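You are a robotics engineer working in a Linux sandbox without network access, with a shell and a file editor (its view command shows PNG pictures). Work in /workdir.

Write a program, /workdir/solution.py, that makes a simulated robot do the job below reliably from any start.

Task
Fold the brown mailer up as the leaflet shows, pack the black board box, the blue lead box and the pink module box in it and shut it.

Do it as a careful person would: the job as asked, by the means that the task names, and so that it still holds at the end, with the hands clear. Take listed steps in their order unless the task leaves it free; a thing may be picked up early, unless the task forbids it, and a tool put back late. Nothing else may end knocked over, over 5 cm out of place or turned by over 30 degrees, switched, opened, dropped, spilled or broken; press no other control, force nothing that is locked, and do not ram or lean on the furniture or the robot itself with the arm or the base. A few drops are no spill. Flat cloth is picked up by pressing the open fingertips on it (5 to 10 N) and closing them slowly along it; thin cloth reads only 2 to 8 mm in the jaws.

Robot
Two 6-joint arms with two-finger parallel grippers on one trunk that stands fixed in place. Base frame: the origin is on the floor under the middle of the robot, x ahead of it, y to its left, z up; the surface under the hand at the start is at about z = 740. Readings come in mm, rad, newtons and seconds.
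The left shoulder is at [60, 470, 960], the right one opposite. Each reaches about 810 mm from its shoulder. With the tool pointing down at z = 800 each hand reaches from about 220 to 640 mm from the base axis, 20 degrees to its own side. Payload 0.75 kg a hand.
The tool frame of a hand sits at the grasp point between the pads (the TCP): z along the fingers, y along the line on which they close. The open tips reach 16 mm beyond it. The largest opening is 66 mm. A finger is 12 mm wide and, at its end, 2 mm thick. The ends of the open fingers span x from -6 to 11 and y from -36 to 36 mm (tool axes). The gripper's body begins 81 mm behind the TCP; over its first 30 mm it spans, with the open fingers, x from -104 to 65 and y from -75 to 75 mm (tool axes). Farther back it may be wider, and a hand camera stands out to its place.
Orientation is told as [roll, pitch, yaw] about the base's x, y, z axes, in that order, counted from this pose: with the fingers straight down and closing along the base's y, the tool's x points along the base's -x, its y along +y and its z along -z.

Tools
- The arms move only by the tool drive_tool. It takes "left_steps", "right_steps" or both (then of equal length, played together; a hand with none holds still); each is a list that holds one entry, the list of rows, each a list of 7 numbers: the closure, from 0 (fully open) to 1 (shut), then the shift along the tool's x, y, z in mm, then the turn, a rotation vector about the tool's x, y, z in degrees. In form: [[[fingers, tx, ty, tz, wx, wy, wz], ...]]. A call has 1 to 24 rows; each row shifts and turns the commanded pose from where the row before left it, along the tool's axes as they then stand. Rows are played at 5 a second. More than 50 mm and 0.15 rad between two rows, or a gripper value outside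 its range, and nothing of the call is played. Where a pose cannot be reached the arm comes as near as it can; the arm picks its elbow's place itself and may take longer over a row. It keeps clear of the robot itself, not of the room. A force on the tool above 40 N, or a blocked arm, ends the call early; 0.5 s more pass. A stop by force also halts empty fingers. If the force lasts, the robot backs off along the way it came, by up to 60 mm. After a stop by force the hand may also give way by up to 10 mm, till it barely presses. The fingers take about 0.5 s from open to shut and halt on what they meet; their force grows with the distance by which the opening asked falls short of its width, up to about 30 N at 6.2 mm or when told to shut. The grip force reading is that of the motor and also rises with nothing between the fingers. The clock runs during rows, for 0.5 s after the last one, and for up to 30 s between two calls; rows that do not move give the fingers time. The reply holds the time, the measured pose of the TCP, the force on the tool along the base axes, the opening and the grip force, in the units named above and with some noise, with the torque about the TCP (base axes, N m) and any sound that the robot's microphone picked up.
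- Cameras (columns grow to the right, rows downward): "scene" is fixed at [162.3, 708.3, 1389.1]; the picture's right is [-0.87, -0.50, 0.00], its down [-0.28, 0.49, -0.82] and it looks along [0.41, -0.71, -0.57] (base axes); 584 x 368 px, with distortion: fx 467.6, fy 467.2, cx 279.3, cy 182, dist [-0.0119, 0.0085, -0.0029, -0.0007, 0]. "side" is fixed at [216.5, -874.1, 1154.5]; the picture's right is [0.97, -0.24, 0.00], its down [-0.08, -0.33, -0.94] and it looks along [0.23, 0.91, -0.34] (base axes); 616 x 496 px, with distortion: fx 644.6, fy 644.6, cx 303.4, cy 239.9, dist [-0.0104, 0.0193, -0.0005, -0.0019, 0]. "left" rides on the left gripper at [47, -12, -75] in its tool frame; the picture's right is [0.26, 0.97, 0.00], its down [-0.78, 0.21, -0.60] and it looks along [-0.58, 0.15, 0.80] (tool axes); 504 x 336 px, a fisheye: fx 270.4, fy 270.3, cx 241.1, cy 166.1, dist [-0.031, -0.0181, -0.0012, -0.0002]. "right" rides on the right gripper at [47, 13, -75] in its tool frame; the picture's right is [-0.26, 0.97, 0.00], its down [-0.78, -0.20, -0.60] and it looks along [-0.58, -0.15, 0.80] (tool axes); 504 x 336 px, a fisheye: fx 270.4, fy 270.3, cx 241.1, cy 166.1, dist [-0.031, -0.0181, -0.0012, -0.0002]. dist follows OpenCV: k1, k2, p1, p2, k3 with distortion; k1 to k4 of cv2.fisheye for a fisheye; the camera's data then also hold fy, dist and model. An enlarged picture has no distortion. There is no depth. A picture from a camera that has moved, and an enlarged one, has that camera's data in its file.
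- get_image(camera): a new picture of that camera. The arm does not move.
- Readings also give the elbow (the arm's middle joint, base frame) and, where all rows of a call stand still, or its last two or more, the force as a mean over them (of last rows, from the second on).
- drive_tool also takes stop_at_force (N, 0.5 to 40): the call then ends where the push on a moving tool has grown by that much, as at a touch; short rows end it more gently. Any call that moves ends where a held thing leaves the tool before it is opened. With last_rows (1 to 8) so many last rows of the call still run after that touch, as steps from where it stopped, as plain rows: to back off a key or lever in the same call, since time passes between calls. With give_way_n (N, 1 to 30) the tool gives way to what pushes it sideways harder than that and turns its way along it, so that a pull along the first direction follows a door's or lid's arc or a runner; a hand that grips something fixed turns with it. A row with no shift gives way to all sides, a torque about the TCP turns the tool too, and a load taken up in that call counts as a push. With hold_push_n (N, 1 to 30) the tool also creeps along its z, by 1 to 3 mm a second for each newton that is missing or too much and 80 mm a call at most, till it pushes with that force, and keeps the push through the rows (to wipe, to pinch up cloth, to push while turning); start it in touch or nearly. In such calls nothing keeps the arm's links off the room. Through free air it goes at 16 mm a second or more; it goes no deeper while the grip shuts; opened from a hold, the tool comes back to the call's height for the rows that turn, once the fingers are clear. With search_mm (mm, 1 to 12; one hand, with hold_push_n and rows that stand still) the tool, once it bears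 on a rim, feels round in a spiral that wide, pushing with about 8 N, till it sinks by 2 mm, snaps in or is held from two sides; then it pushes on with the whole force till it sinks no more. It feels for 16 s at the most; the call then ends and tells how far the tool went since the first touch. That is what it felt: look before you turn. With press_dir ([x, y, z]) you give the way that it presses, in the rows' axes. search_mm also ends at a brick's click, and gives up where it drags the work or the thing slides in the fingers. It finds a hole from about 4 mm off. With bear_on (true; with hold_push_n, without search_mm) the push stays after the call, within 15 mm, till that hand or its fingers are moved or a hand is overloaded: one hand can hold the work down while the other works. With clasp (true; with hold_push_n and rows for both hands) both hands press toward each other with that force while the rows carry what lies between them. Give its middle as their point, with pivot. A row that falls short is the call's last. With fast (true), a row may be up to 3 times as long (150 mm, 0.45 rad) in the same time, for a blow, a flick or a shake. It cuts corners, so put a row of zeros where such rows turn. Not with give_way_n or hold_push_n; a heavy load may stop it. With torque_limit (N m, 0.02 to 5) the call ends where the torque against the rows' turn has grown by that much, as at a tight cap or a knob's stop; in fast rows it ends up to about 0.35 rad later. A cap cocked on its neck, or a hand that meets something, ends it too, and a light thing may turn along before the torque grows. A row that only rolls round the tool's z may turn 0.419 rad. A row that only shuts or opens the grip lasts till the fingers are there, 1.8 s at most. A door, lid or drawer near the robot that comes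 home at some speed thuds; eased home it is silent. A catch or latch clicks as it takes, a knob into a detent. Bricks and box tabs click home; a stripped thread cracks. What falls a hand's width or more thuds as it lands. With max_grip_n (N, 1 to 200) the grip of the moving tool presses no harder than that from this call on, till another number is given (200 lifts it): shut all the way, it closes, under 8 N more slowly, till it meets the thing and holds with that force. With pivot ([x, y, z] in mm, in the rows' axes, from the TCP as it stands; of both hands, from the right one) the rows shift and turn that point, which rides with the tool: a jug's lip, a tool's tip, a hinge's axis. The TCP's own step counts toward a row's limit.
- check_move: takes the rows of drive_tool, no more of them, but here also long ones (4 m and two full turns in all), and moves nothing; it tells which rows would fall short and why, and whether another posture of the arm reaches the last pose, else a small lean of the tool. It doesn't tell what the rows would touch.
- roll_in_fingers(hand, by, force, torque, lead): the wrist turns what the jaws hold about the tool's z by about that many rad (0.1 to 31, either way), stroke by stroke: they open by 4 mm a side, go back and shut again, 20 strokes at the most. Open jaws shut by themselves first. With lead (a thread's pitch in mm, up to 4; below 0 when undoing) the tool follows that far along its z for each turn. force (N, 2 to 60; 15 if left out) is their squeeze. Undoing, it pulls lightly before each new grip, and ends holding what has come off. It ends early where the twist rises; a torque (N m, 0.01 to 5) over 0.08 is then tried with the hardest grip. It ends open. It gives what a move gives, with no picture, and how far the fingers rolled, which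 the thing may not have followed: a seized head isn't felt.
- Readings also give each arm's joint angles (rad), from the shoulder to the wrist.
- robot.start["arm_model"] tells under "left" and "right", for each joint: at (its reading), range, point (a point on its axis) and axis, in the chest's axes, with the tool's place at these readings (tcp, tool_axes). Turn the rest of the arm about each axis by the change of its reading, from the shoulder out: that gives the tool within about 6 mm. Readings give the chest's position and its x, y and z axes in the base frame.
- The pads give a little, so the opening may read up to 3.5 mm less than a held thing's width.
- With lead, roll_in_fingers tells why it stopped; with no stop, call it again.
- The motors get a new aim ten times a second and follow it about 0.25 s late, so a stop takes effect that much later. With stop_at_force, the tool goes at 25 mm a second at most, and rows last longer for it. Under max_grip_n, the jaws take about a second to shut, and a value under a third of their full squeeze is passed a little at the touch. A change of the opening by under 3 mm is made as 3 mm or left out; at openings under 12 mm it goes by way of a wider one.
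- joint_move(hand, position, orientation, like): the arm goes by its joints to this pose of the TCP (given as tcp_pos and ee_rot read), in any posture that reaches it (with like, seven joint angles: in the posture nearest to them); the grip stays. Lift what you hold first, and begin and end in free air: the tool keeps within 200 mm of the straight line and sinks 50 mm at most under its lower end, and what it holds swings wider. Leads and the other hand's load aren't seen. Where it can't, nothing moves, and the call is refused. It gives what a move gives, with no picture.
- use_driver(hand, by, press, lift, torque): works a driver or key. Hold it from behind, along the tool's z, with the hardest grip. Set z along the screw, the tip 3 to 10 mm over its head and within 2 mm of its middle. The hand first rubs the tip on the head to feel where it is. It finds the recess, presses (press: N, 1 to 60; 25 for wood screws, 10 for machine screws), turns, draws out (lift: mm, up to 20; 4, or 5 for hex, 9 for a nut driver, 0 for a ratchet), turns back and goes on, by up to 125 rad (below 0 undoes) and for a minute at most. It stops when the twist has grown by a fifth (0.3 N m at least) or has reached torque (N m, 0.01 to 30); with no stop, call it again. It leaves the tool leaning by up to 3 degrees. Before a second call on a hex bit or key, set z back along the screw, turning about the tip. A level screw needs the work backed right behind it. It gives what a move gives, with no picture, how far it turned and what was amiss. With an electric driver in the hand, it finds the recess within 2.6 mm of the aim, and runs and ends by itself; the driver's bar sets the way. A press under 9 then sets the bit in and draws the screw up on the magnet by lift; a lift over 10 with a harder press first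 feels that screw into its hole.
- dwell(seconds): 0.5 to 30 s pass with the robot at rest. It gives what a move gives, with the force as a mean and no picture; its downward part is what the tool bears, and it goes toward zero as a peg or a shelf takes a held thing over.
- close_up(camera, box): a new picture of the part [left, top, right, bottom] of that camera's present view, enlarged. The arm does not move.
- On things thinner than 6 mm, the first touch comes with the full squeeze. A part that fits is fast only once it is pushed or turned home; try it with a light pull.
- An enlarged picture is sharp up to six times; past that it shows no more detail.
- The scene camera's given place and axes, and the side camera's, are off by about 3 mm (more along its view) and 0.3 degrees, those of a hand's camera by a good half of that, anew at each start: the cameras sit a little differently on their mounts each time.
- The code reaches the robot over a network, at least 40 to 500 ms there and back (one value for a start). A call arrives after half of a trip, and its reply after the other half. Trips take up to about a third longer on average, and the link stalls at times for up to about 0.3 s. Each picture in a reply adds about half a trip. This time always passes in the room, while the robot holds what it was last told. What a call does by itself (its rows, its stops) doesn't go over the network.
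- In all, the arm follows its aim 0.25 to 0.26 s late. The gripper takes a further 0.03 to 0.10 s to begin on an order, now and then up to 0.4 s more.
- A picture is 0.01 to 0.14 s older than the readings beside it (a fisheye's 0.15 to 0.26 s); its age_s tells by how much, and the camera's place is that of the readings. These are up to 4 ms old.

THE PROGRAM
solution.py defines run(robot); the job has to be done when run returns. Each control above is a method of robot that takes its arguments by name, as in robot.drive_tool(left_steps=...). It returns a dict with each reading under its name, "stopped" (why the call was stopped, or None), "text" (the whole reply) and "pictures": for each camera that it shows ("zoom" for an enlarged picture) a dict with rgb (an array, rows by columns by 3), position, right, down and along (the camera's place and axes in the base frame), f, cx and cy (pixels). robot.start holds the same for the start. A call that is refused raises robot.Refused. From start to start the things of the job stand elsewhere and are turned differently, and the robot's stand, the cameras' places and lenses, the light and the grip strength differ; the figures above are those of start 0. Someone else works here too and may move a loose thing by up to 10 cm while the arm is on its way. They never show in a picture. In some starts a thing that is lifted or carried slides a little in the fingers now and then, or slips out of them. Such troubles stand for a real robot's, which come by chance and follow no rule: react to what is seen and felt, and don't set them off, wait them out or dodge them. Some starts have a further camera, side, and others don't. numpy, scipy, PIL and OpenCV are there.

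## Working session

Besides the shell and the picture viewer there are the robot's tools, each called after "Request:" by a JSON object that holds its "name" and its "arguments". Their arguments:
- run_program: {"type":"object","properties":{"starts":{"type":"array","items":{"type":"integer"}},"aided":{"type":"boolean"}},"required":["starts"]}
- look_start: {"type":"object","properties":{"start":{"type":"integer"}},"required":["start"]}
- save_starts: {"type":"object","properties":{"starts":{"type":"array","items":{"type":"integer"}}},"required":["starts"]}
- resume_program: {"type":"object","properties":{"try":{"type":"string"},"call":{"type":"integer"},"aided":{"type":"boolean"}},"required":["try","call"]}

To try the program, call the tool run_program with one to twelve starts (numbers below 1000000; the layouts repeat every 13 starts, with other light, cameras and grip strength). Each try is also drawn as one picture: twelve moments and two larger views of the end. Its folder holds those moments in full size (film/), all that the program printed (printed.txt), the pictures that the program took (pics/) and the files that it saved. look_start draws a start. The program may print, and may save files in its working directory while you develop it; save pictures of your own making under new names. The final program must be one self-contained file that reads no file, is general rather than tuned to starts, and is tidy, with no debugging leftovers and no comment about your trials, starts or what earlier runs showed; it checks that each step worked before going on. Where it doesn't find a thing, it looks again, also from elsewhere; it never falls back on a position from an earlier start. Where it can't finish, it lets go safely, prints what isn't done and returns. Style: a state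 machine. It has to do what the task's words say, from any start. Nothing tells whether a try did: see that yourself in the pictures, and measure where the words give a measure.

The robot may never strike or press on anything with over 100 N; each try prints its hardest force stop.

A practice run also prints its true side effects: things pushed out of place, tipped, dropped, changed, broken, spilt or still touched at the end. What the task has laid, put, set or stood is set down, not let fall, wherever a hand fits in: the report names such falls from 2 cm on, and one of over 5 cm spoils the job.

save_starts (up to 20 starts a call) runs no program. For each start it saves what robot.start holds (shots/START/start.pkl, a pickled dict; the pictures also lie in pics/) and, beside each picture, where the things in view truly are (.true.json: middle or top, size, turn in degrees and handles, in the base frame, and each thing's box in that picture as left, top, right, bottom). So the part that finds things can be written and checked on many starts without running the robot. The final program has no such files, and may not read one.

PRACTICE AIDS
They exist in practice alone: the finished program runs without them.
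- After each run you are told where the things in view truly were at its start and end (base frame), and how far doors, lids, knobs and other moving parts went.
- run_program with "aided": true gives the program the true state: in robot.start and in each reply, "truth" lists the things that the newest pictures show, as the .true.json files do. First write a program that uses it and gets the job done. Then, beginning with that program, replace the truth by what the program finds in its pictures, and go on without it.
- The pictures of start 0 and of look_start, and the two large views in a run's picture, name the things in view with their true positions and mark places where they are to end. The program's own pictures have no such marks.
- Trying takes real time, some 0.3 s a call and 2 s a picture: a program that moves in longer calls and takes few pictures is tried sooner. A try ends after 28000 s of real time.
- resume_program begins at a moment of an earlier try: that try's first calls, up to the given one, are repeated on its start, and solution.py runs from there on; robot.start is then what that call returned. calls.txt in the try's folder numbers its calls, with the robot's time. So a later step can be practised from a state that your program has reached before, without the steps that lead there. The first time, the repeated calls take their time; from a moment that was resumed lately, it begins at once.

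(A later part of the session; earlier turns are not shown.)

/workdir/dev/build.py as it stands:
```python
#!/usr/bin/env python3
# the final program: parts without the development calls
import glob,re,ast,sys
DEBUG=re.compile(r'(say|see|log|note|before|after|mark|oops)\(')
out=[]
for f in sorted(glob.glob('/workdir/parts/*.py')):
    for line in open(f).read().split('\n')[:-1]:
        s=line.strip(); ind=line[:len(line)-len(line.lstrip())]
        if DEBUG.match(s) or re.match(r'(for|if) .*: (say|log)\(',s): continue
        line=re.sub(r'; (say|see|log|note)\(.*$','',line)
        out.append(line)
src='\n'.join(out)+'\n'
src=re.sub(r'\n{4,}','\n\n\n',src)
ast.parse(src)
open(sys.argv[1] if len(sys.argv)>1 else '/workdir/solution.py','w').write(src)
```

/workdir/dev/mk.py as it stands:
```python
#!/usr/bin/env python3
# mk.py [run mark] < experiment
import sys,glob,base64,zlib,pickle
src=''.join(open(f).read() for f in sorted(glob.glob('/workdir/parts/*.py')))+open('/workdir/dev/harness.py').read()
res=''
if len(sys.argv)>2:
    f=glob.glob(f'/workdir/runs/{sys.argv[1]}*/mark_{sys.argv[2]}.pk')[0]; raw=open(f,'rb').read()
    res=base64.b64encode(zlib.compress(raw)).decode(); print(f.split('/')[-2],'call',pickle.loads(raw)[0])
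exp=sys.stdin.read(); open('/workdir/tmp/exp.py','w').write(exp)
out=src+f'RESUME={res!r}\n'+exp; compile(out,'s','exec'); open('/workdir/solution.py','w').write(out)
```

View /workdir/runs/120_start4152/film.png

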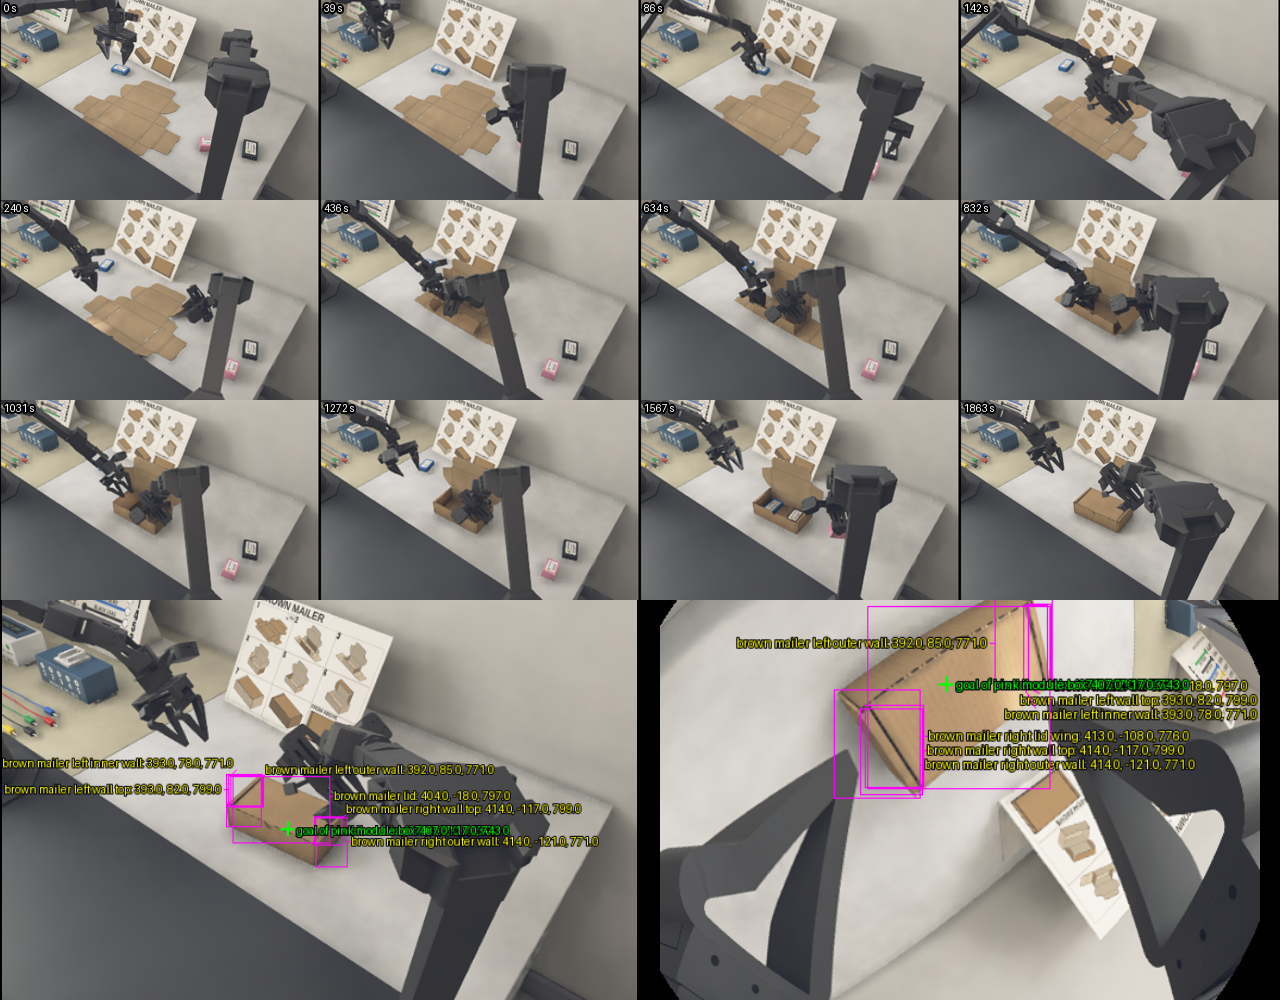

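```bash
cd /workdir; echo "" | python3 dev/mk.py; for l in 8 12 0; do python3 dev/dry.py -b -l $l 2>&1 | grep "FAIL\|dry ok\|lim\|DONE\|Error" | grep -v jump; done; python3 dev/build.py; cp solution.py tmp/final_v12.py; rm -rf tmp/parts_v12; cp -r parts tmp/parts_v12; diff tmp/final_v11.py solution.py | grep '^>' | cut -c3-; awk 'length>110' solution.py | wc -l; python3 -m pyflakes solution.py 2>&1 | head -3
```

```text
ALL DONE
dry ok
ALL DONE
dry ok
ALL DONE
dry ok
STAND_X, STAND_Z = 180.0, 833.0     # the upper front edge of the stand that bears the arms
SHADOW = 60.0                       # how far its shadow falls on the table
def top_view(cam, step):
    """Points of the table that the robot's stand does not hide from a camera, and their colours,
    brightened where they lie in the stand's shadow."""
    x, _, z = cam["position"]
    nearest = STAND_X + 5 + max(0, STAND_X - x) * (STAND_Z - TABLE) / max(z - STAND_Z, 100)
    grid = table_grid(step, (nearest, 770), (-590, 440))
    colours = sample(cam["colours"], project(cam, grid))
    strip = colours[:round(SHADOW / step)]
    light = np.ma.median(np.ma.masked_invalid(strip.mean(-1)), axis=1).filled(1)
    strip /= np.clip(light / 0.85, 0.4, 1)[:, None, None]
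    return grid, colours


    grid, colours = top_view(cam, step)
HAND_CORNERS = np.array([(-104, 0, -97), (0, 80, -90), (0, -80, -90)])      # from the fingertips
               ((420, 380, 1040), (600, 380, TABLE)), ((420, 170, 1090), (620, 60, TABLE)),
               ((300, 220, 1030), (240, 230, TABLE)), ((300, 400, 1030), (240, 430, TABLE))]
                room = (item.centre + HAND_CORNERS @ axes.T)[:, 0].min() - STAND_X
                ease = min(room, 20, *(arm.ease(item.centre + z * UP, axes) for z in (0, 100)))
    def draw_clear(self, item):
        """Slide a box to where it can be gripped: out from the robot's stand if it lies hard by
        that, else, from far off or from hard by the mailer, toward the shoulder."""
        if item.centre[0] < STAND_X + 100:
            way = unit([420 - item.centre[0], WORK_AREA[hand] + 55 * SIGN[hand] - item.centre[1], 0])
            first = last = attitude(hand, 0, 0, -24)
        else:
            outward = turn(UP, self.bearing(hand, item.centre))
            way = unit([0, 0.6 * SIGN[hand], 0] - outward[:, 0])
            first, last = (outward @ attitude(hand, 0, 0, pitch) for pitch in (34, 24))
        self.move({hand: [Goal(top - 100 * first[:, 2], first, grip=1.0), Goal(top + 14 * UP)]},
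                  settle=True)
                          Goal(top + UP + 90 * way, last, force=way - 4 * UP, pace=10)]})
            cramped = item.centre[0] < STAND_X + 85 or self.is_inside(item, 55)
            if not inside and (cramped or item.grasp[0] < 0):
                self.draw_clear(item)
0
python3.13: No module named pyflakes
```

Request:
{"name": "run_program", "arguments": {"starts": [155,156,157,158,159,160,161,162,163,164,165,166]}}

```text
start 155: the program ran to its end; ended at 2053 s after 926 calls; force stops 0; side effects: none; picture: runs/125_start155/film.png
truly, at the start (base frame, mm): brown mailer middle [429.0, -142.0, 741.0], turned -4.0 degrees; black board box middle [290.0, -478.0, 749.0], turned -31.0 degrees; brown mailer inside top [429.0, -138.0, 743.0], turned -4.0 degrees; blue lead box middle [526.0, 289.0, 750.0], turned 37.0 degrees; pink module box middle [279.0, -291.0, 757.0], turned 112.0 degrees; brown mailer left lid wing middle [327.0, 35.0, 741.0], turned to 0.0 degrees (shut 90.0, open 0.0); brown mailer left back ear middle [310.0, -50.0, 741.0], turned to 0.0 degrees (shut 90.0, open 0.0); brown mailer left outer wall middle [297.0, -134.0, 741.0], turned to -0.0 degrees (shut 90.0, open 0.0); brown mailer left wall top middle [265.0, -132.0, 741.0], turned to 0.0 degrees (shut 90.0, open 0.0); brown mailer lid middle [440.0, 27.0, 741.0], turned to -0.0 degrees (shut 90.0, open 0.0); brown mailer left inner wall middle [233.0, -130.0, 741.0], turned to 0.0 degrees (shut 90.0, open 0.0); brown mailer back wall middle [434.0, -57.0, 741.0], turned to -0.0 degrees (shut 90.0, open 0.0); brown mailer tuck flap middle [445.0, 107.0, 741.0], turned to -0.0 degrees (shut 90.0, open 0.0); brown mailer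 front wall middle [424.0, -227.0, 741.0], turned to 0.0 degrees (shut 90.0, open 0.0); brown mailer right front ear middle [548.0, -234.0, 741.0], turned to -0.0 degrees (shut 90.0, open 0.0); brown mailer left front ear middle [299.0, -218.0, 741.0], turned to -0.0 degrees (shut 90.0, open 0.0)
truly, at the end (base frame, mm): brown mailer middle [420.0, -19.0, 741.0], turned -88.0 degrees; black board box middle [428.0, -72.0, 752.0], turned -176.0 degrees; brown mailer inside top [424.0, -19.0, 743.0], turned -88.0 degrees; blue lead box middle [427.0, 38.0, 753.0], turned -1.0 degrees; pink module box middle [421.0, -13.0, 760.0], turned 2.0 degrees; brown mailer left wall top middle [417.0, 81.0, 799.0], turned to 93.9 degrees (shut 90.0, open 0.0); brown mailer right wall top middle [423.0, -119.0, 799.0], turned to 92.7 degrees (shut 90.0, open 0.0); brown mailer right front ear middle [391.0, -120.0, 769.0], turned to 89.5 degrees (shut 90.0, open 0.0); brown mailer left front ear middle [385.0, 80.0, 769.0], turned to 89.8 degrees (shut 90.0, open 0.0); brown mailer left lid wing middle [418.0, 72.0, 776.0], turned to 91.8 degrees (shut 90.0, open 0.0); brown mailer right lid wing middle [424.0, -111.0, 776.0], turned to 91.8 degrees (shut 90.0, open 0.0); brown mailer left outer wall middle [417.0, 84.0, 771.0], turned to 89.6 degrees (shut 90.0, open 0.0); brown mailer left inner wall middle [417.0, 77.0, 771.0], turned to 85.4 degrees (shut 90.0, open 0.0); brown mailer right outer wall middle [423.0, -123.0, 771.0], turned to 89.5 degrees (shut 90.0, open 0.0); brown mailer right inner wall middle [423.0, -116.0, 771.0], turned to 86.6 degrees (shut 90.0, open 0.0); brown mailer lid middle [421.0, -19.0, 797.0], turned to 91.5 degrees (shut 90.0, open 0.0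)
truly, parts that move: brown mailer left lid wing turns from 90 (shut) to 0 (open) degrees: 0 at the start, 0 to 153.9 on the way, 91.8 at the end; brown mailer left back ear turns from 90 (shut) to 0 (open) degrees: 0 at the start, -72 to 151.5 on the way, 89.5 at the end; brown mailer left outer wall turns from 90 (shut) to 0 (open) degrees: -0 at the start, -1.3 to 90.5 on the way, 89.6 at the end; brown mailer left wall top turns from 90 (shut) to 0 (open) degrees: 0 at the start, -0.5 to 99.2 on the way, 93.9 at the end; brown mailer lid turns from 90 (shut) to 0 (open) degrees: -0 at the start, -11.1 to 91.5 on the way, 91.5 at the end; brown mailer left inner wall turns from 90 (shut) to 0 (open) degrees: 0 at the start, -0.1 to 106.1 on the way, 85.4 at the end; brown mailer back wall turns from 90 (shut) to 0 (open) degrees: -0 at the start, -0.1 to 160.2 on the way, 91.3 at the end; brown mailer tuck flap turns from 90 (shut) to 0 (open) degrees: -0 at the start, -0 to 123.2 on the way, 88 at the end
The mailer is folded, packed and shut.

start 156: the program ran to its end; ended at 1952 s after 878 calls; force stops 0; side effects: none; picture: runs/125_start156/film.png
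truly, at the start (base frame, mm): brown mailer middle [376.0, -58.0, 741.0], turned -78.0 degrees; black board box middle [497.0, -342.0, 749.0], turned -174.0 degrees; brown mailer inside top [380.0, -57.0, 743.0], turned -78.0 degrees; blue lead box middle [441.0, 276.0, 750.0], turned 47.0 degrees; pink module box middle [647.0, -234.0, 757.0], turned -85.0 degrees; brown mailer left outer wall middle [349.0, 71.0, 741.0], turned to -0.0 degrees (shut 90.0, open 0.0); brown mailer left wall top middle [342.0, 103.0, 741.0], turned to 0.0 degrees (shut 90.0, open 0.0); brown mailer left inner wall middle [335.0, 134.0, 741.0], turned to 0.0 degrees (shut 90.0, open 0.0); brown mailer left front ear middle [268.0, 46.0, 741.0], turned to -0.0 degrees (shut 90.0, open 0.0); brown mailer left back ear middle [432.0, 81.0, 741.0], turned to 0.0 degrees (shut 90.0, open 0.0); brown mailer right inner wall middle [417.0, -251.0, 741.0], turned to 0.0 degrees (shut 90.0, open 0.0); brown mailer right wall top middle [410.0, -219.0, 741.0], turned to 0.0 degrees (shut 90.0, open 0.0); brown mailer right outer wall middle [404.0, -188.0, 741.0], turned to -0.0 degrees (shut 90.0, open 0.0); brown mailer right front ear middle [320.0, -198.0, 741.0], turned to -0.0 degrees (shut 90.0, open 0.0); brown mailer front wall middle [293.0, -76.0, 741.0], turned to 0.0 degrees (shut 90.0, open 0.0); brown mailer back wall middle [460.0, -40.0, 741.0], turned to -0.0 degrees (shut 90.0, open 0.0)
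truly, at the end (base frame, mm): brown mailer middle [410.0, -24.0, 741.0], turned -88.0 degrees; black board box middle [416.0, -78.0, 752.0], turned -173.0 degrees; brown mailer inside top [414.0, -24.0, 743.0], turned -88.0 degrees; blue lead box middle [414.0, 32.0, 753.0], turned -5.0 degrees; pink module box middle [413.0, -22.0, 760.0], turned -178.0 degrees; brown mailer left wall top middle [407.0, 76.0, 799.0], turned to 93.2 degrees (shut 90.0, open 0.0); brown mailer right wall top middle [413.0, -125.0, 799.0], turned to 92.4 degrees (shut 90.0, open 0.0); brown mailer left front ear middle [375.0, 75.0, 769.0], turned to 89.6 degrees (shut 90.0, open 0.0); brown mailer right front ear middle [381.0, -126.0, 769.0], turned to 89.5 degrees (shut 90.0, open 0.0); brown mailer left lid wing middle [408.0, 66.0, 776.0], turned to 93.6 degrees (shut 90.0, open 0.0); brown mailer right lid wing middle [413.0, -117.0, 776.0], turned to 88.9 degrees (shut 90.0, open 0.0); brown mailer left outer wall middle [407.0, 79.0, 771.0], turned to 89.5 degrees (shut 90.0, open 0.0); brown mailer left inner wall middle [407.0, 72.0, 771.0], turned to 86.1 degrees (shut 90.0, open 0.0); brown mailer right outer wall middle [413.0, -128.0, 771.0], turned to 89.5 degrees (shut 90.0, open 0.0); brown mailer right inner wall middle [413.0, -121.0, 771.0], turned to 86.9 degrees (shut 90.0, open 0.0); brown mailer lid middle [410.0, -24.0, 797.0], turned to 91.5 degrees (shut 90.0, open 0.0)
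truly, parts that move: brown mailer left outer wall turns from 90 (shut) to 0 (open) degrees: -0 at the start, -0.5 to 90.5 on the way, 89.5 at the end; brown mailer left wall top turns from 90 (shut) to 0 (open) degrees: 0 at the start, -0.7 to 98.8 on the way, 93.2 at the end; brown mailer left inner wall turns from 90 (shut) to 0 (open) degrees: 0 at the start, -0.1 to 110.2 on the way, 86.1 at the end; brown mailer left front ear turns from 90 (shut) to 0 (open) degrees: -0 at the start, -69.1 to 156.3 on the way, 89.6 at the end; brown mailer left back ear turns from 90 (shut) to 0 (open) degrees: 0 at the start, -72.5 to 149 on the way, 89.5 at the end; brown mailer right inner wall turns from 90 (shut) to 0 (open) degrees: 0 at the start, 0 to 109.7 on the way, 86.9 at the end; brown mailer right wall top turns from 90 (shut) to 0 (open) degrees: 0 at the start, -0.2 to 98.8 on the way, 92.4 at the end; brown mailer right outer wall turns from 90 (shut) to 0 (open) degrees: -0 at the start, -0.1 to 90.5 on the way, 89.5 at the end
The mailer is folded, packed and shut.

start 157: the program ran to its end; ended at 1839 s after 885 calls; force stops 0; side effects: none; picture: runs/125_start157/film.png
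truly, at the start (base frame, mm): brown mailer middle [353.0, -75.0, 741.0], turned -102.0 degrees; black board box middle [588.0, -415.0, 749.0], turned -79.0 degrees; brown mailer inside top [357.0, -76.0, 743.0], turned -102.0 degrees; blue lead box middle [612.0, 225.0, 750.0], turned 164.0 degrees; pink module box middle [500.0, -315.0, 757.0], turned -111.0 degrees; brown mailer left outer wall middle [381.0, 54.0, 741.0], turned to -0.0 degrees (shut 90.0, open 0.0); brown mailer left wall top middle [387.0, 86.0, 741.0], turned to 0.0 degrees (shut 90.0, open 0.0); brown mailer left front ear middle [297.0, 64.0, 741.0], turned to -0.0 degrees (shut 90.0, open 0.0); brown mailer left inner wall middle [394.0, 117.0, 741.0], turned to 0.0 degrees (shut 90.0, open 0.0); brown mailer left back ear middle [461.0, 29.0, 741.0], turned to 0.0 degrees (shut 90.0, open 0.0); brown mailer front wall middle [269.0, -57.0, 741.0], turned to 0.0 degrees (shut 90.0, open 0.0); brown mailer back wall middle [437.0, -93.0, 741.0], turned to -0.0 degrees (shut 90.0, open 0.0); brown mailer left lid wing middle [543.0, 0.0, 741.0], turned to 0.0 degrees (shut 90.0, open 0.0); brown mailer right inner wall middle [312.0, -267.0, 741.0], turned to 0.0 degrees (shut 90.0, open 0.0); brown mailer right back ear middle [409.0, -215.0, 741.0], turned to 0.0 degrees (shut 90.0, open 0.0); brown mailer right wall top middle [318.0, -236.0, 741.0], turned to 0.0 degrees (shut 90.0, open 0.0)
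truly, at the end (base frame, mm): brown mailer middle [411.0, -23.0, 741.0], turned -87.0 degrees; black board box middle [417.0, -76.0, 752.0], turned 4.0 degrees; brown mailer inside top [415.0, -23.0, 743.0], turned -87.0 degrees; blue lead box middle [413.0, 35.0, 753.0], turned -179.0 degrees; pink module box middle [422.0, -20.0, 760.0], turned -177.0 degrees; brown mailer left wall top middle [407.0, 77.0, 799.0], turned to 94.0 degrees (shut 90.0, open 0.0); brown mailer right wall top middle [416.0, -123.0, 799.0], turned to 92.4 degrees (shut 90.0, open 0.0); brown mailer right front ear middle [384.0, -124.0, 769.0], turned to 89.5 degrees (shut 90.0, open 0.0); brown mailer left front ear middle [375.0, 76.0, 769.0], turned to 89.6 degrees (shut 90.0, open 0.0); brown mailer left lid wing middle [408.0, 68.0, 776.0], turned to 93.2 degrees (shut 90.0, open 0.0); brown mailer right lid wing middle [416.0, -114.0, 776.0], turned to 92.7 degrees (shut 90.0, open 0.0); brown mailer left outer wall middle [407.0, 81.0, 771.0], turned to 89.5 degrees (shut 90.0, open 0.0); brown mailer right outer wall middle [416.0, -126.0, 771.0], turned to 89.5 degrees (shut 90.0, open 0.0); brown mailer left inner wall middle [407.0, 73.0, 771.0], turned to 85.3 degrees (shut 90.0, open 0.0); brown mailer right inner wall middle [416.0, -119.0, 771.0], turned to 86.9 degrees (shut 90.0, open 0.0); brown mailer lid middle [412.0, -23.0, 797.0], turned to 91.5 degrees (shut 90.0, open 0.0)
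truly, parts that move: brown mailer left outer wall turns from 90 (shut) to 0 (open) degrees: -0 at the start, -0.1 to 90.5 on the way, 89.5 at the end; brown mailer left wall top turns from 90 (shut) to 0 (open) degrees: 0 at the start, -1.8 to 98.5 on the way, 94 at the end; brown mailer left front ear turns from 90 (shut) to 0 (open) degrees: -0 at the start, -72.1 to 156.3 on the way, 89.6 at the end; brown mailer left inner wall turns from 90 (shut) to 0 (open) degrees: 0 at the start, -0.2 to 109.3 on the way, 85.3 at the end; brown mailer left back ear turns from 90 (shut) to 0 (open) degrees: 0 at the start, -72.8 to 150.6 on the way, 89.5 at the end; brown mailer front wall turns from 90 (shut) to 0 (open) degrees: 0 at the start, -0.2 to 160.5 on the way, 89.4 at the end; brown mailer back wall turns from 90 (shut) to 0 (open) degrees: -0 at the start, -0.1 to 160.5 on the way, 91.3 at the end; brown mailer left lid wing turns from 90 (shut) to 0 (open) degrees: 0 at the start, 0 to 156 on the way, 93.2 at the end
The mailer is folded, packed and shut.

start 158: the program ran to its end; ended at 1879 s after 859 calls; force stops 0; side effects: none; picture: runs/125_start158/film.png
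truly, at the start (base frame, mm): brown mailer middle [336.0, -128.0, 741.0], turned -59.0 degrees; black board box middle [342.0, -472.0, 749.0], turned 70.0 degrees; brown mailer inside top [339.0, -126.0, 743.0], turned -59.0 degrees; blue lead box middle [451.0, 279.0, 750.0], turned -8.0 degrees; pink module box middle [538.0, -341.0, 757.0], turned -135.0 degrees; brown mailer left back ear middle [344.0, 22.0, 741.0], turned to 0.0 degrees (shut 90.0, open 0.0); brown mailer right front ear middle [327.0, -279.0, 741.0], turned to -0.0 degrees (shut 90.0, open 0.0); brown mailer right inner wall middle [436.0, -298.0, 741.0], turned to 0.0 degrees (shut 90.0, open 0.0); brown mailer left lid wing middle [425.0, 56.0, 741.0], turned to 0.0 degrees (shut 90.0, open 0.0); brown mailer right wall top middle [419.0, -270.0, 741.0], turned to 0.0 degrees (shut 90.0, open 0.0); brown mailer left outer wall middle [268.0, -14.0, 741.0], turned to -0.0 degrees (shut 90.0, open 0.0); brown mailer left wall top middle [252.0, 14.0, 741.0], turned to 0.0 degrees (shut 90.0, open 0.0); brown mailer right outer wall middle [403.0, -242.0, 741.0], turned to -0.0 degrees (shut 90.0, open 0.0); brown mailer left inner wall middle [235.0, 41.0, 741.0], turned to 0.0 degrees (shut 90.0, open 0.0); brown mailer back wall middle [409.0, -85.0, 741.0], turned to -0.0 degrees (shut 90.0, open 0.0); brown mailer lid middle [481.0, -42.0, 741.0], turned to -0.0 degrees (shut 90.0, open 0.0)
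truly, at the end (base frame, mm): brown mailer middle [408.0, -19.0, 741.0], turned -88.0 degrees; black board box middle [411.0, -71.0, 752.0], turned 4.0 degrees; brown mailer inside top [412.0, -18.0, 743.0], turned -88.0 degrees; blue lead box middle [412.0, 38.0, 753.0], turned -2.0 degrees; pink module box middle [412.0, -14.0, 760.0], turned 7.0 degrees; brown mailer left wall top middle [405.0, 82.0, 799.0], turned to 93.7 degrees (shut 90.0, open 0.0); brown mailer right wall top middle [412.0, -119.0, 799.0], turned to 92.4 degrees (shut 90.0, open 0.0); brown mailer right front ear middle [380.0, -120.0, 769.0], turned to 89.5 degrees (shut 90.0, open 0.0); brown mailer left front ear middle [373.0, 80.0, 769.0], turned to 89.7 degrees (shut 90.0, open 0.0); brown mailer left lid wing middle [406.0, 73.0, 776.0], turned to 90.6 degrees (shut 90.0, open 0.0); brown mailer right lid wing middle [412.0, -110.0, 776.0], turned to 91.8 degrees (shut 90.0, open 0.0); brown mailer left outer wall middle [405.0, 85.0, 771.0], turned to 89.5 degrees (shut 90.0, open 0.0); brown mailer right outer wall middle [412.0, -122.0, 771.0], turned to 89.5 degrees (shut 90.0, open 0.0); brown mailer left inner wall middle [405.0, 78.0, 771.0], turned to 85.6 degrees (shut 90.0, open 0.0); brown mailer right inner wall middle [412.0, -115.0, 771.0], turned to 86.9 degrees (shut 90.0, open 0.0); brown mailer lid middle [409.0, -19.0, 797.0], turned to 91.5 degrees (shut 90.0, open 0.0)
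truly, parts that move: brown mailer left back ear turns from 90 (shut) to 0 (open) degrees: 0 at the start, -70.9 to 149.3 on the way, 89.5 at the end; brown mailer right front ear turns from 90 (shut) to 0 (open) degrees: -0 at the start, -70.2 to 153.6 on the way, 89.5 at the end; brown mailer right inner wall turns from 90 (shut) to 0 (open) degrees: 0 at the start, -0.2 to 109.1 on the way, 86.9 at the end; brown mailer left lid wing turns from 90 (shut) to 0 (open) degrees: 0 at the start, 0 to 151.9 on the way, 90.6 at the end; brown mailer right wall top turns from 90 (shut) to 0 (open) degrees: 0 at the start, -0.2 to 98.8 on the way, 92.4 at the end; brown mailer left outer wall turns from 90 (shut) to 0 (open) degrees: -0 at the start, -2.4 to 90.6 on the way, 89.5 at the end; brown mailer left wall top turns from 90 (shut) to 0 (open) degrees: 0 at the start, -0.7 to 98.6 on the way, 93.7 at the end; brown mailer right outer wall turns from 90 (shut) to 0 (open) degrees: -0 at the start, -0.1 to 90.5 on the way, 89.5 at the end
The mailer is folded, packed and shut.

start 159: the program ran to its end; ended at 1841 s after 863 calls; force stops 0; side effects: none; picture: runs/125_start159/film.png
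truly, at the start (base frame, mm): brown mailer middle [319.0, -11.0, 741.0], turned -89.0 degrees; black board box middle [348.0, -380.0, 749.0], turned 141.0 degrees; brown mailer inside top [323.0, -11.0, 743.0], turned -89.0 degrees; blue lead box middle [452.0, 225.0, 750.0], turned -5.0 degrees; pink module box middle [465.0, -290.0, 757.0], turned -82.0 degrees; brown mailer left outer wall middle [318.0, 122.0, 741.0], turned to -0.0 degrees (shut 90.0, open 0.0); brown mailer left wall top middle [318.0, 154.0, 741.0], turned to 0.0 degrees (shut 90.0, open 0.0); brown mailer left back ear middle [402.0, 115.0, 741.0], turned to 0.0 degrees (shut 90.0, open 0.0); brown mailer left inner wall middle [317.0, 186.0, 741.0], turned to 0.0 degrees (shut 90.0, open 0.0); brown mailer right inner wall middle [321.0, -208.0, 741.0], turned to 0.0 degrees (shut 90.0, open 0.0); brown mailer left front ear middle [234.0, 113.0, 741.0], turned to -0.0 degrees (shut 90.0, open 0.0); brown mailer right wall top middle [321.0, -176.0, 741.0], turned to 0.0 degrees (shut 90.0, open 0.0); brown mailer back wall middle [405.0, -10.0, 741.0], turned to -0.0 degrees (shut 90.0, open 0.0); brown mailer right outer wall middle [320.0, -143.0, 741.0], turned to -0.0 degrees (shut 90.0, open 0.0); brown mailer right back ear middle [404.0, -135.0, 741.0], turned to 0.0 degrees (shut 90.0, open 0.0); brown mailer left lid wing middle [488.0, 104.0, 741.0], turned to 0.0 degrees (shut 90.0, open 0.0)
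truly, at the end (base frame, mm): brown mailer middle [417.0, -18.0, 741.0], turned -88.0 degrees; black board box middle [422.0, -71.0, 752.0], turned -175.0 degrees; brown mailer inside top [421.0, -18.0, 743.0], turned -88.0 degrees; blue lead box middle [423.0, 37.0, 753.0], turned -4.0 degrees; pink module box middle [419.0, -14.0, 760.0], turned -178.0 degrees; brown mailer right wall top middle [421.0, -118.0, 799.0], turned to 92.5 degrees (shut 90.0, open 0.0); brown mailer left wall top middle [414.0, 82.0, 799.0], turned to 93.7 degrees (shut 90.0, open 0.0); brown mailer right front ear middle [389.0, -119.0, 769.0], turned to 89.5 degrees (shut 90.0, open 0.0); brown mailer left front ear middle [382.0, 81.0, 769.0], turned to 89.7 degrees (shut 90.0, open 0.0); brown mailer right lid wing middle [421.0, -108.0, 776.0], turned to 93.2 degrees (shut 90.0, open 0.0); brown mailer left lid wing middle [415.0, 74.0, 776.0], turned to 91.6 degrees (shut 90.0, open 0.0); brown mailer right outer wall middle [421.0, -121.0, 771.0], turned to 89.5 degrees (shut 90.0, open 0.0); brown mailer left outer wall middle [413.0, 86.0, 771.0], turned to 89.5 degrees (shut 90.0, open 0.0); brown mailer right inner wall middle [421.0, -114.0, 771.0], turned to 86.8 degrees (shut 90.0, open 0.0); brown mailer left inner wall middle [414.0, 79.0, 771.0], turned to 85.6 degrees (shut 90.0, open 0.0); brown mailer lid middle [418.0, -18.0, 797.0], turned to 91.5 degrees (shut 90.0, open 0.0)
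truly, parts that move: brown mailer left outer wall turns from 90 (shut) to 0 (open) degrees: -0 at the start, -1.6 to 90.5 on the way, 89.5 at the end; brown mailer left wall top turns from 90 (shut) to 0 (open) degrees: 0 at the start, -0.8 to 98.9 on the way, 93.7 at the end; brown mailer left back ear turns from 90 (shut) to 0 (open) degrees: 0 at the start, -71.5 to 150.3 on the way, 89.5 at the end; brown mailer left inner wall turns from 90 (shut) to 0 (open) degrees: 0 at the start, -0.1 to 109.8 on the way, 85.6 at the end; brown mailer right inner wall turns from 90 (shut) to 0 (open) degrees: 0 at the start, 0 to 108.5 on the way, 86.8 at the end; brown mailer left front ear turns from 90 (shut) to 0 (open) degrees: -0 at the start, -68.8 to 157.7 on the way, 89.7 at the end; brown mailer right wall top turns from 90 (shut) to 0 (open) degrees: 0 at the start, -0.2 to 98.9 on the way, 92.5 at the end; brown mailer back wall turns from 90 (shut) to 0 (open) degrees: -0 at the start, -0.1 to 160.1 on the way, 91.3 at the end
The mailer is folded, packed and shut.

start 160: the program ran to its end; ended at 2027 s after 919 calls; force stops 0; side effects: none; picture: runs/125_start160/film.png
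truly, at the start (base frame, mm): brown mailer middle [398.0, -119.0, 741.0], turned -111.0 degrees; black board box middle [574.0, -362.0, 749.0], turned -156.0 degrees; brown mailer inside top [401.0, -120.0, 743.0], turned -111.0 degrees; blue lead box middle [557.0, 314.0, 750.0], turned -136.0 degrees; pink module box middle [446.0, -351.0, 757.0], turned 108.0 degrees; brown mailer right inner wall middle [328.0, -303.0, 741.0], turned to 0.0 degrees (shut 90.0, open 0.0); brown mailer right wall top middle [339.0, -273.0, 741.0], turned to 0.0 degrees (shut 90.0, open 0.0); brown mailer right outer wall middle [351.0, -243.0, 741.0], turned to -0.0 degrees (shut 90.0, open 0.0); brown mailer right back ear middle [432.0, -265.0, 741.0], turned to 0.0 degrees (shut 90.0, open 0.0); brown mailer left front ear middle [363.0, 28.0, 741.0], turned to -0.0 degrees (shut 90.0, open 0.0); brown mailer right lid wing middle [517.0, -285.0, 741.0], turned to 0.0 degrees (shut 90.0, open 0.0); brown mailer right front ear middle [275.0, -206.0, 741.0], turned to -0.0 degrees (shut 90.0, open 0.0); brown mailer front wall middle [318.0, -89.0, 741.0], turned to 0.0 degrees (shut 90.0, open 0.0); brown mailer back wall middle [478.0, -149.0, 741.0], turned to -0.0 degrees (shut 90.0, open 0.0); brown mailer left outer wall middle [445.0, 5.0, 741.0], turned to -0.0 degrees (shut 90.0, open 0.0); brown mailer left wall top middle [456.0, 35.0, 741.0], turned to 0.0 degrees (shut 90.0, open 0.0)
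truly, at the end (base frame, mm): brown mailer middle [410.0, -23.0, 741.0], turned -87.0 degrees; black board box middle [420.0, -76.0, 752.0], turned 8.0 degrees; brown mailer inside top [414.0, -23.0, 743.0], turned -87.0 degrees; blue lead box middle [413.0, 32.0, 753.0], turned -180.0 degrees; pink module box middle [415.0, -21.0, 760.0], turned -176.0 degrees; brown mailer left wall top middle [405.0, 77.0, 799.0], turned to 94.1 degrees (shut 90.0, open 0.0); brown mailer right wall top middle [415.0, -123.0, 799.0], turned to 92.3 degrees (shut 90.0, open 0.0); brown mailer right front ear middle [383.0, -125.0, 769.0], turned to 89.5 degrees (shut 90.0, open 0.0); brown mailer left front ear middle [373.0, 75.0, 769.0], turned to 89.9 degrees (shut 90.0, open 0.0); brown mailer left lid wing middle [406.0, 69.0, 776.0], turned to 89.0 degrees (shut 90.0, open 0.0); brown mailer right lid wing middle [415.0, -115.0, 776.0], turned to 90.1 degrees (shut 90.0, open 0.0); brown mailer left outer wall middle [404.0, 80.0, 771.0], turned to 89.6 degrees (shut 90.0, open 0.0); brown mailer right outer wall middle [415.0, -126.0, 771.0], turned to 89.5 degrees (shut 90.0, open 0.0); brown mailer right inner wall middle [415.0, -119.0, 771.0], turned to 87.0 degrees (shut 90.0, open 0.0); brown mailer left inner wall middle [405.0, 73.0, 771.0], turned to 85.2 degrees (shut 90.0, open 0.0); brown mailer lid middle [410.0, -23.0, 797.0], turned to 91.5 degrees (shut 90.0, open 0.0)
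truly, parts that move: brown mailer right inner wall turns from 90 (shut) to 0 (open) degrees: 0 at the start, 0 to 109.7 on the way, 87 at the end; brown mailer right wall top turns from 90 (shut) to 0 (open) degrees: 0 at the start, -0.3 to 98.3 on the way, 92.3 at the end; brown mailer right outer wall turns from 90 (shut) to 0 (open) degrees: -0 at the start, -0.1 to 90.7 on the way, 89.5 at the end; brown mailer right back ear turns from 90 (shut) to 0 (open) degrees: 0 at the start, -73.9 to 151.3 on the way, 89.5 at the end; brown mailer left front ear turns from 90 (shut) to 0 (open) degrees: -0 at the start, -70.6 to 160.9 on the way, 89.9 at the end; brown mailer right lid wing turns from 90 (shut) to 0 (open) degrees: 0 at the start, -36.4 to 151.2 on the way, 90.1 at the end; brown mailer right front ear turns from 90 (shut) to 0 (open) degrees: -0 at the start, -70.6 to 151.3 on the way, 89.5 at the end; brown mailer front wall turns from 90 (shut) to 0 (open) degrees: 0 at the start, -0.2 to 160.1 on the way, 89.4 at the end
The mailer is folded, packed and shut.

start 161: the program ran to its end; ended at 1929 s after 838 calls; force stops 0; side effects: none; picture: runs/125_start161/film.png
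truly, at the start (base frame, mm): brown mailer middle [322.0, 14.0, 741.0], turned -84.0 degrees; black board box middle [492.0, -435.0, 749.0], turned 21.0 degrees; brown mailer inside top [326.0, 15.0, 743.0], turned -84.0 degrees; blue lead box middle [567.0, 263.0, 750.0], turned -77.0 degrees; pink module box middle [413.0, -306.0, 757.0], turned 126.0 degrees; brown mailer right inner wall middle [342.0, -181.0, 741.0], turned to 0.0 degrees (shut 90.0, open 0.0); brown mailer right wall top middle [339.0, -150.0, 741.0], turned to 0.0 degrees (shut 90.0, open 0.0); brown mailer right outer wall middle [335.0, -117.0, 741.0], turned to -0.0 degrees (shut 90.0, open 0.0); brown mailer right back ear middle [418.0, -101.0, 741.0], turned to 0.0 degrees (shut 90.0, open 0.0); brown mailer right front ear middle [251.0, -118.0, 741.0], turned to -0.0 degrees (shut 90.0, open 0.0); brown mailer front wall middle [237.0, 6.0, 741.0], turned to 0.0 degrees (shut 90.0, open 0.0); brown mailer left front ear middle [225.0, 130.0, 741.0], turned to -0.0 degrees (shut 90.0, open 0.0); brown mailer left outer wall middle [308.0, 146.0, 741.0], turned to -0.0 degrees (shut 90.0, open 0.0); brown mailer back wall middle [407.0, 23.0, 741.0], turned to -0.0 degrees (shut 90.0, open 0.0); brown mailer left wall top middle [305.0, 178.0, 741.0], turned to 0.0 degrees (shut 90.0, open 0.0); brown mailer right lid wing middle [503.0, -81.0, 741.0], turned to 0.0 degrees (shut 90.0, open 0.0)
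truly, at the end (base frame, mm): brown mailer middle [408.0, -28.0, 741.0], turned -87.0 degrees; black board box middle [416.0, -80.0, 752.0], turned 4.0 degrees; brown mailer inside top [412.0, -28.0, 743.0], turned -87.0 degrees; blue lead box middle [414.0, 26.0, 753.0], turned -178.0 degrees; pink module box middle [412.0, -26.0, 760.0], turned -177.0 degrees; brown mailer left wall top middle [403.0, 72.0, 799.0], turned to 93.6 degrees (shut 90.0, open 0.0); brown mailer right wall top middle [414.0, -128.0, 799.0], turned to 92.4 degrees (shut 90.0, open 0.0); brown mailer left front ear middle [371.0, 70.0, 769.0], turned to 89.6 degrees (shut 90.0, open 0.0); brown mailer right front ear middle [382.0, -130.0, 769.0], turned to 89.5 degrees (shut 90.0, open 0.0); brown mailer left lid wing middle [404.0, 63.0, 776.0], turned to 91.2 degrees (shut 90.0, open 0.0); brown mailer right lid wing middle [414.0, -119.0, 776.0], turned to 92.1 degrees (shut 90.0, open 0.0); brown mailer left outer wall middle [402.0, 75.0, 771.0], turned to 89.5 degrees (shut 90.0, open 0.0); brown mailer left inner wall middle [403.0, 68.0, 771.0], turned to 85.6 degrees (shut 90.0, open 0.0); brown mailer right outer wall middle [414.0, -132.0, 771.0], turned to 89.5 degrees (shut 90.0, open 0.0); brown mailer right inner wall middle [413.0, -124.0, 771.0], turned to 86.9 degrees (shut 90.0, open 0.0); brown mailer lid middle [409.0, -28.0, 797.0], turned to 91.5 degrees (shut 90.0, open 0.0)
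truly, parts that move: brown mailer right inner wall turns from 90 (shut) to 0 (open) degrees: 0 at the start, -0.1 to 109.8 on the way, 86.9 at the end; brown mailer right wall top turns from 90 (shut) to 0 (open) degrees: 0 at the start, -0.6 to 99 on the way, 92.4 at the end; brown mailer right outer wall turns from 90 (shut) to 0 (open) degrees: -0 at the start, -0.1 to 90.5 on the way, 89.5 at the end; brown mailer right back ear turns from 90 (shut) to 0 (open) degrees: 0 at the start, -70 to 156.1 on the way, 89.5 at the end; brown mailer right front ear turns from 90 (shut) to 0 (open) degrees: -0 at the start, -71.7 to 152.2 on the way, 89.5 at the end; brown mailer front wall turns from 90 (shut) to 0 (open) degrees: 0 at the start, 0 to 160.4 on the way, 89.4 at the end; brown mailer left front ear turns from 90 (shut) to 0 (open) degrees: -0 at the start, -71.7 to 156.8 on the way, 89.6 at the end; brown mailer left outer wall turns from 90 (shut) to 0 (open) degrees: -0 at the start, -1.1 to 90.5 on the way, 89.5 at the end
The mailer is folded, packed and shut.

start 162: the program ran to its end; ended at 2261 s after 867 calls; force stops 0; side effects: none; picture: runs/125_start162/film.png
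truly, at the start (base frame, mm): brown mailer middle [334.0, -59.0, 741.0], turned -94.0 degrees; black board box middle [514.0, -387.0, 749.0], turned -41.0 degrees; brown mailer inside top [338.0, -59.0, 743.0], turned -94.0 degrees; blue lead box middle [586.0, 243.0, 750.0], turned 13.0 degrees; pink module box middle [663.0, -162.0, 757.0], turned -165.0 degrees; brown mailer left outer wall middle [343.0, 73.0, 741.0], turned to -0.0 degrees (shut 90.0, open 0.0); brown mailer left wall top middle [345.0, 106.0, 741.0], turned to 0.0 degrees (shut 90.0, open 0.0); brown mailer left inner wall middle [347.0, 137.0, 741.0], turned to 0.0 degrees (shut 90.0, open 0.0); brown mailer left back ear middle [426.0, 60.0, 741.0], turned to 0.0 degrees (shut 90.0, open 0.0); brown mailer left front ear middle [258.0, 71.0, 741.0], turned to -0.0 degrees (shut 90.0, open 0.0); brown mailer right inner wall middle [321.0, -255.0, 741.0], turned to 0.0 degrees (shut 90.0, open 0.0); brown mailer right back ear middle [410.0, -189.0, 741.0], turned to 0.0 degrees (shut 90.0, open 0.0); brown mailer right wall top middle [323.0, -223.0, 741.0], turned to 0.0 degrees (shut 90.0, open 0.0); brown mailer back wall middle [420.0, -65.0, 741.0], turned to -0.0 degrees (shut 90.0, open 0.0); brown mailer front wall middle [249.0, -53.0, 741.0], turned to 0.0 degrees (shut 90.0, open 0.0); brown mailer right outer wall middle [325.0, -191.0, 741.0], turned to -0.0 degrees (shut 90.0, open 0.0)
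truly, at the end (base frame, mm): brown mailer middle [413.0, -35.0, 741.0], turned -89.0 degrees; black board box middle [424.0, -84.0, 752.0], turned 5.0 degrees; brown mailer inside top [417.0, -35.0, 743.0], turned -89.0 degrees; blue lead box middle [417.0, 23.0, 753.0], turned 1.0 degrees; pink module box middle [418.0, -28.0, 760.0], turned -178.0 degrees; brown mailer left wall top middle [410.0, 66.0, 799.0], turned to 93.6 degrees (shut 90.0, open 0.0); brown mailer right wall top middle [415.0, -135.0, 799.0], turned to 92.2 degrees (shut 90.0, open 0.0); brown mailer right front ear middle [383.0, -136.0, 769.0], turned to 89.5 degrees (shut 90.0, open 0.0); brown mailer left front ear middle [378.0, 65.0, 769.0], turned to 89.5 degrees (shut 90.0, open 0.0); brown mailer right lid wing middle [416.0, -125.0, 776.0], turned to 93.1 degrees (shut 90.0, open 0.0); brown mailer left lid wing middle [411.0, 57.0, 776.0], turned to 91.1 degrees (shut 90.0, open 0.0); brown mailer left outer wall middle [410.0, 69.0, 771.0], turned to 89.5 degrees (shut 90.0, open 0.0); brown mailer right outer wall middle [415.0, -138.0, 771.0], turned to 89.5 degrees (shut 90.0, open 0.0); brown mailer right inner wall middle [415.0, -131.0, 771.0], turned to 87.1 degrees (shut 90.0, open 0.0); brown mailer left inner wall middle [410.0, 62.0, 771.0], turned to 85.7 degrees (shut 90.0, open 0.0); brown mailer lid middle [413.0, -35.0, 797.0], turned to 91.5 degrees (shut 90.0, open 0.0)
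truly, parts that move: brown mailer left outer wall turns from 90 (shut) to 0 (open) degrees: -0 at the start, -1.2 to 90.5 on the way, 89.5 at the end; brown mailer left wall top turns from 90 (shut) to 0 (open) degrees: 0 at the start, -0.8 to 99.2 on the way, 93.6 at the end; brown mailer left inner wall turns from 90 (shut) to 0 (open) degrees: 0 at the start, 0 to 105.5 on the way, 85.7 at the end; brown mailer left back ear turns from 90 (shut) to 0 (open) degrees: 0 at the start, -72.1 to 147.7 on the way, 89.5 at the end; brown mailer left front ear turns from 90 (shut) to 0 (open) degrees: -0 at the start, -69.7 to 156.9 on the way, 89.5 at the end; brown mailer right inner wall turns from 90 (shut) to 0 (open) degrees: 0 at the start, -0.1 to 110.2 on the way, 87.1 at the end; brown mailer right back ear turns from 90 (shut) to 0 (open) degrees: 0 at the start, -72.1 to 151.6 on the way, 89.5 at the end; brown mailer right wall top turns from 90 (shut) to 0 (open) degrees: 0 at the start, -0.2 to 99 on the way, 92.2 at the end
The mailer is folded, packed and shut.

start 163: the program ran to its end; ended at 1900 s after 879 calls; force stops 0; side effects: none; picture: runs/125_start163/film.png
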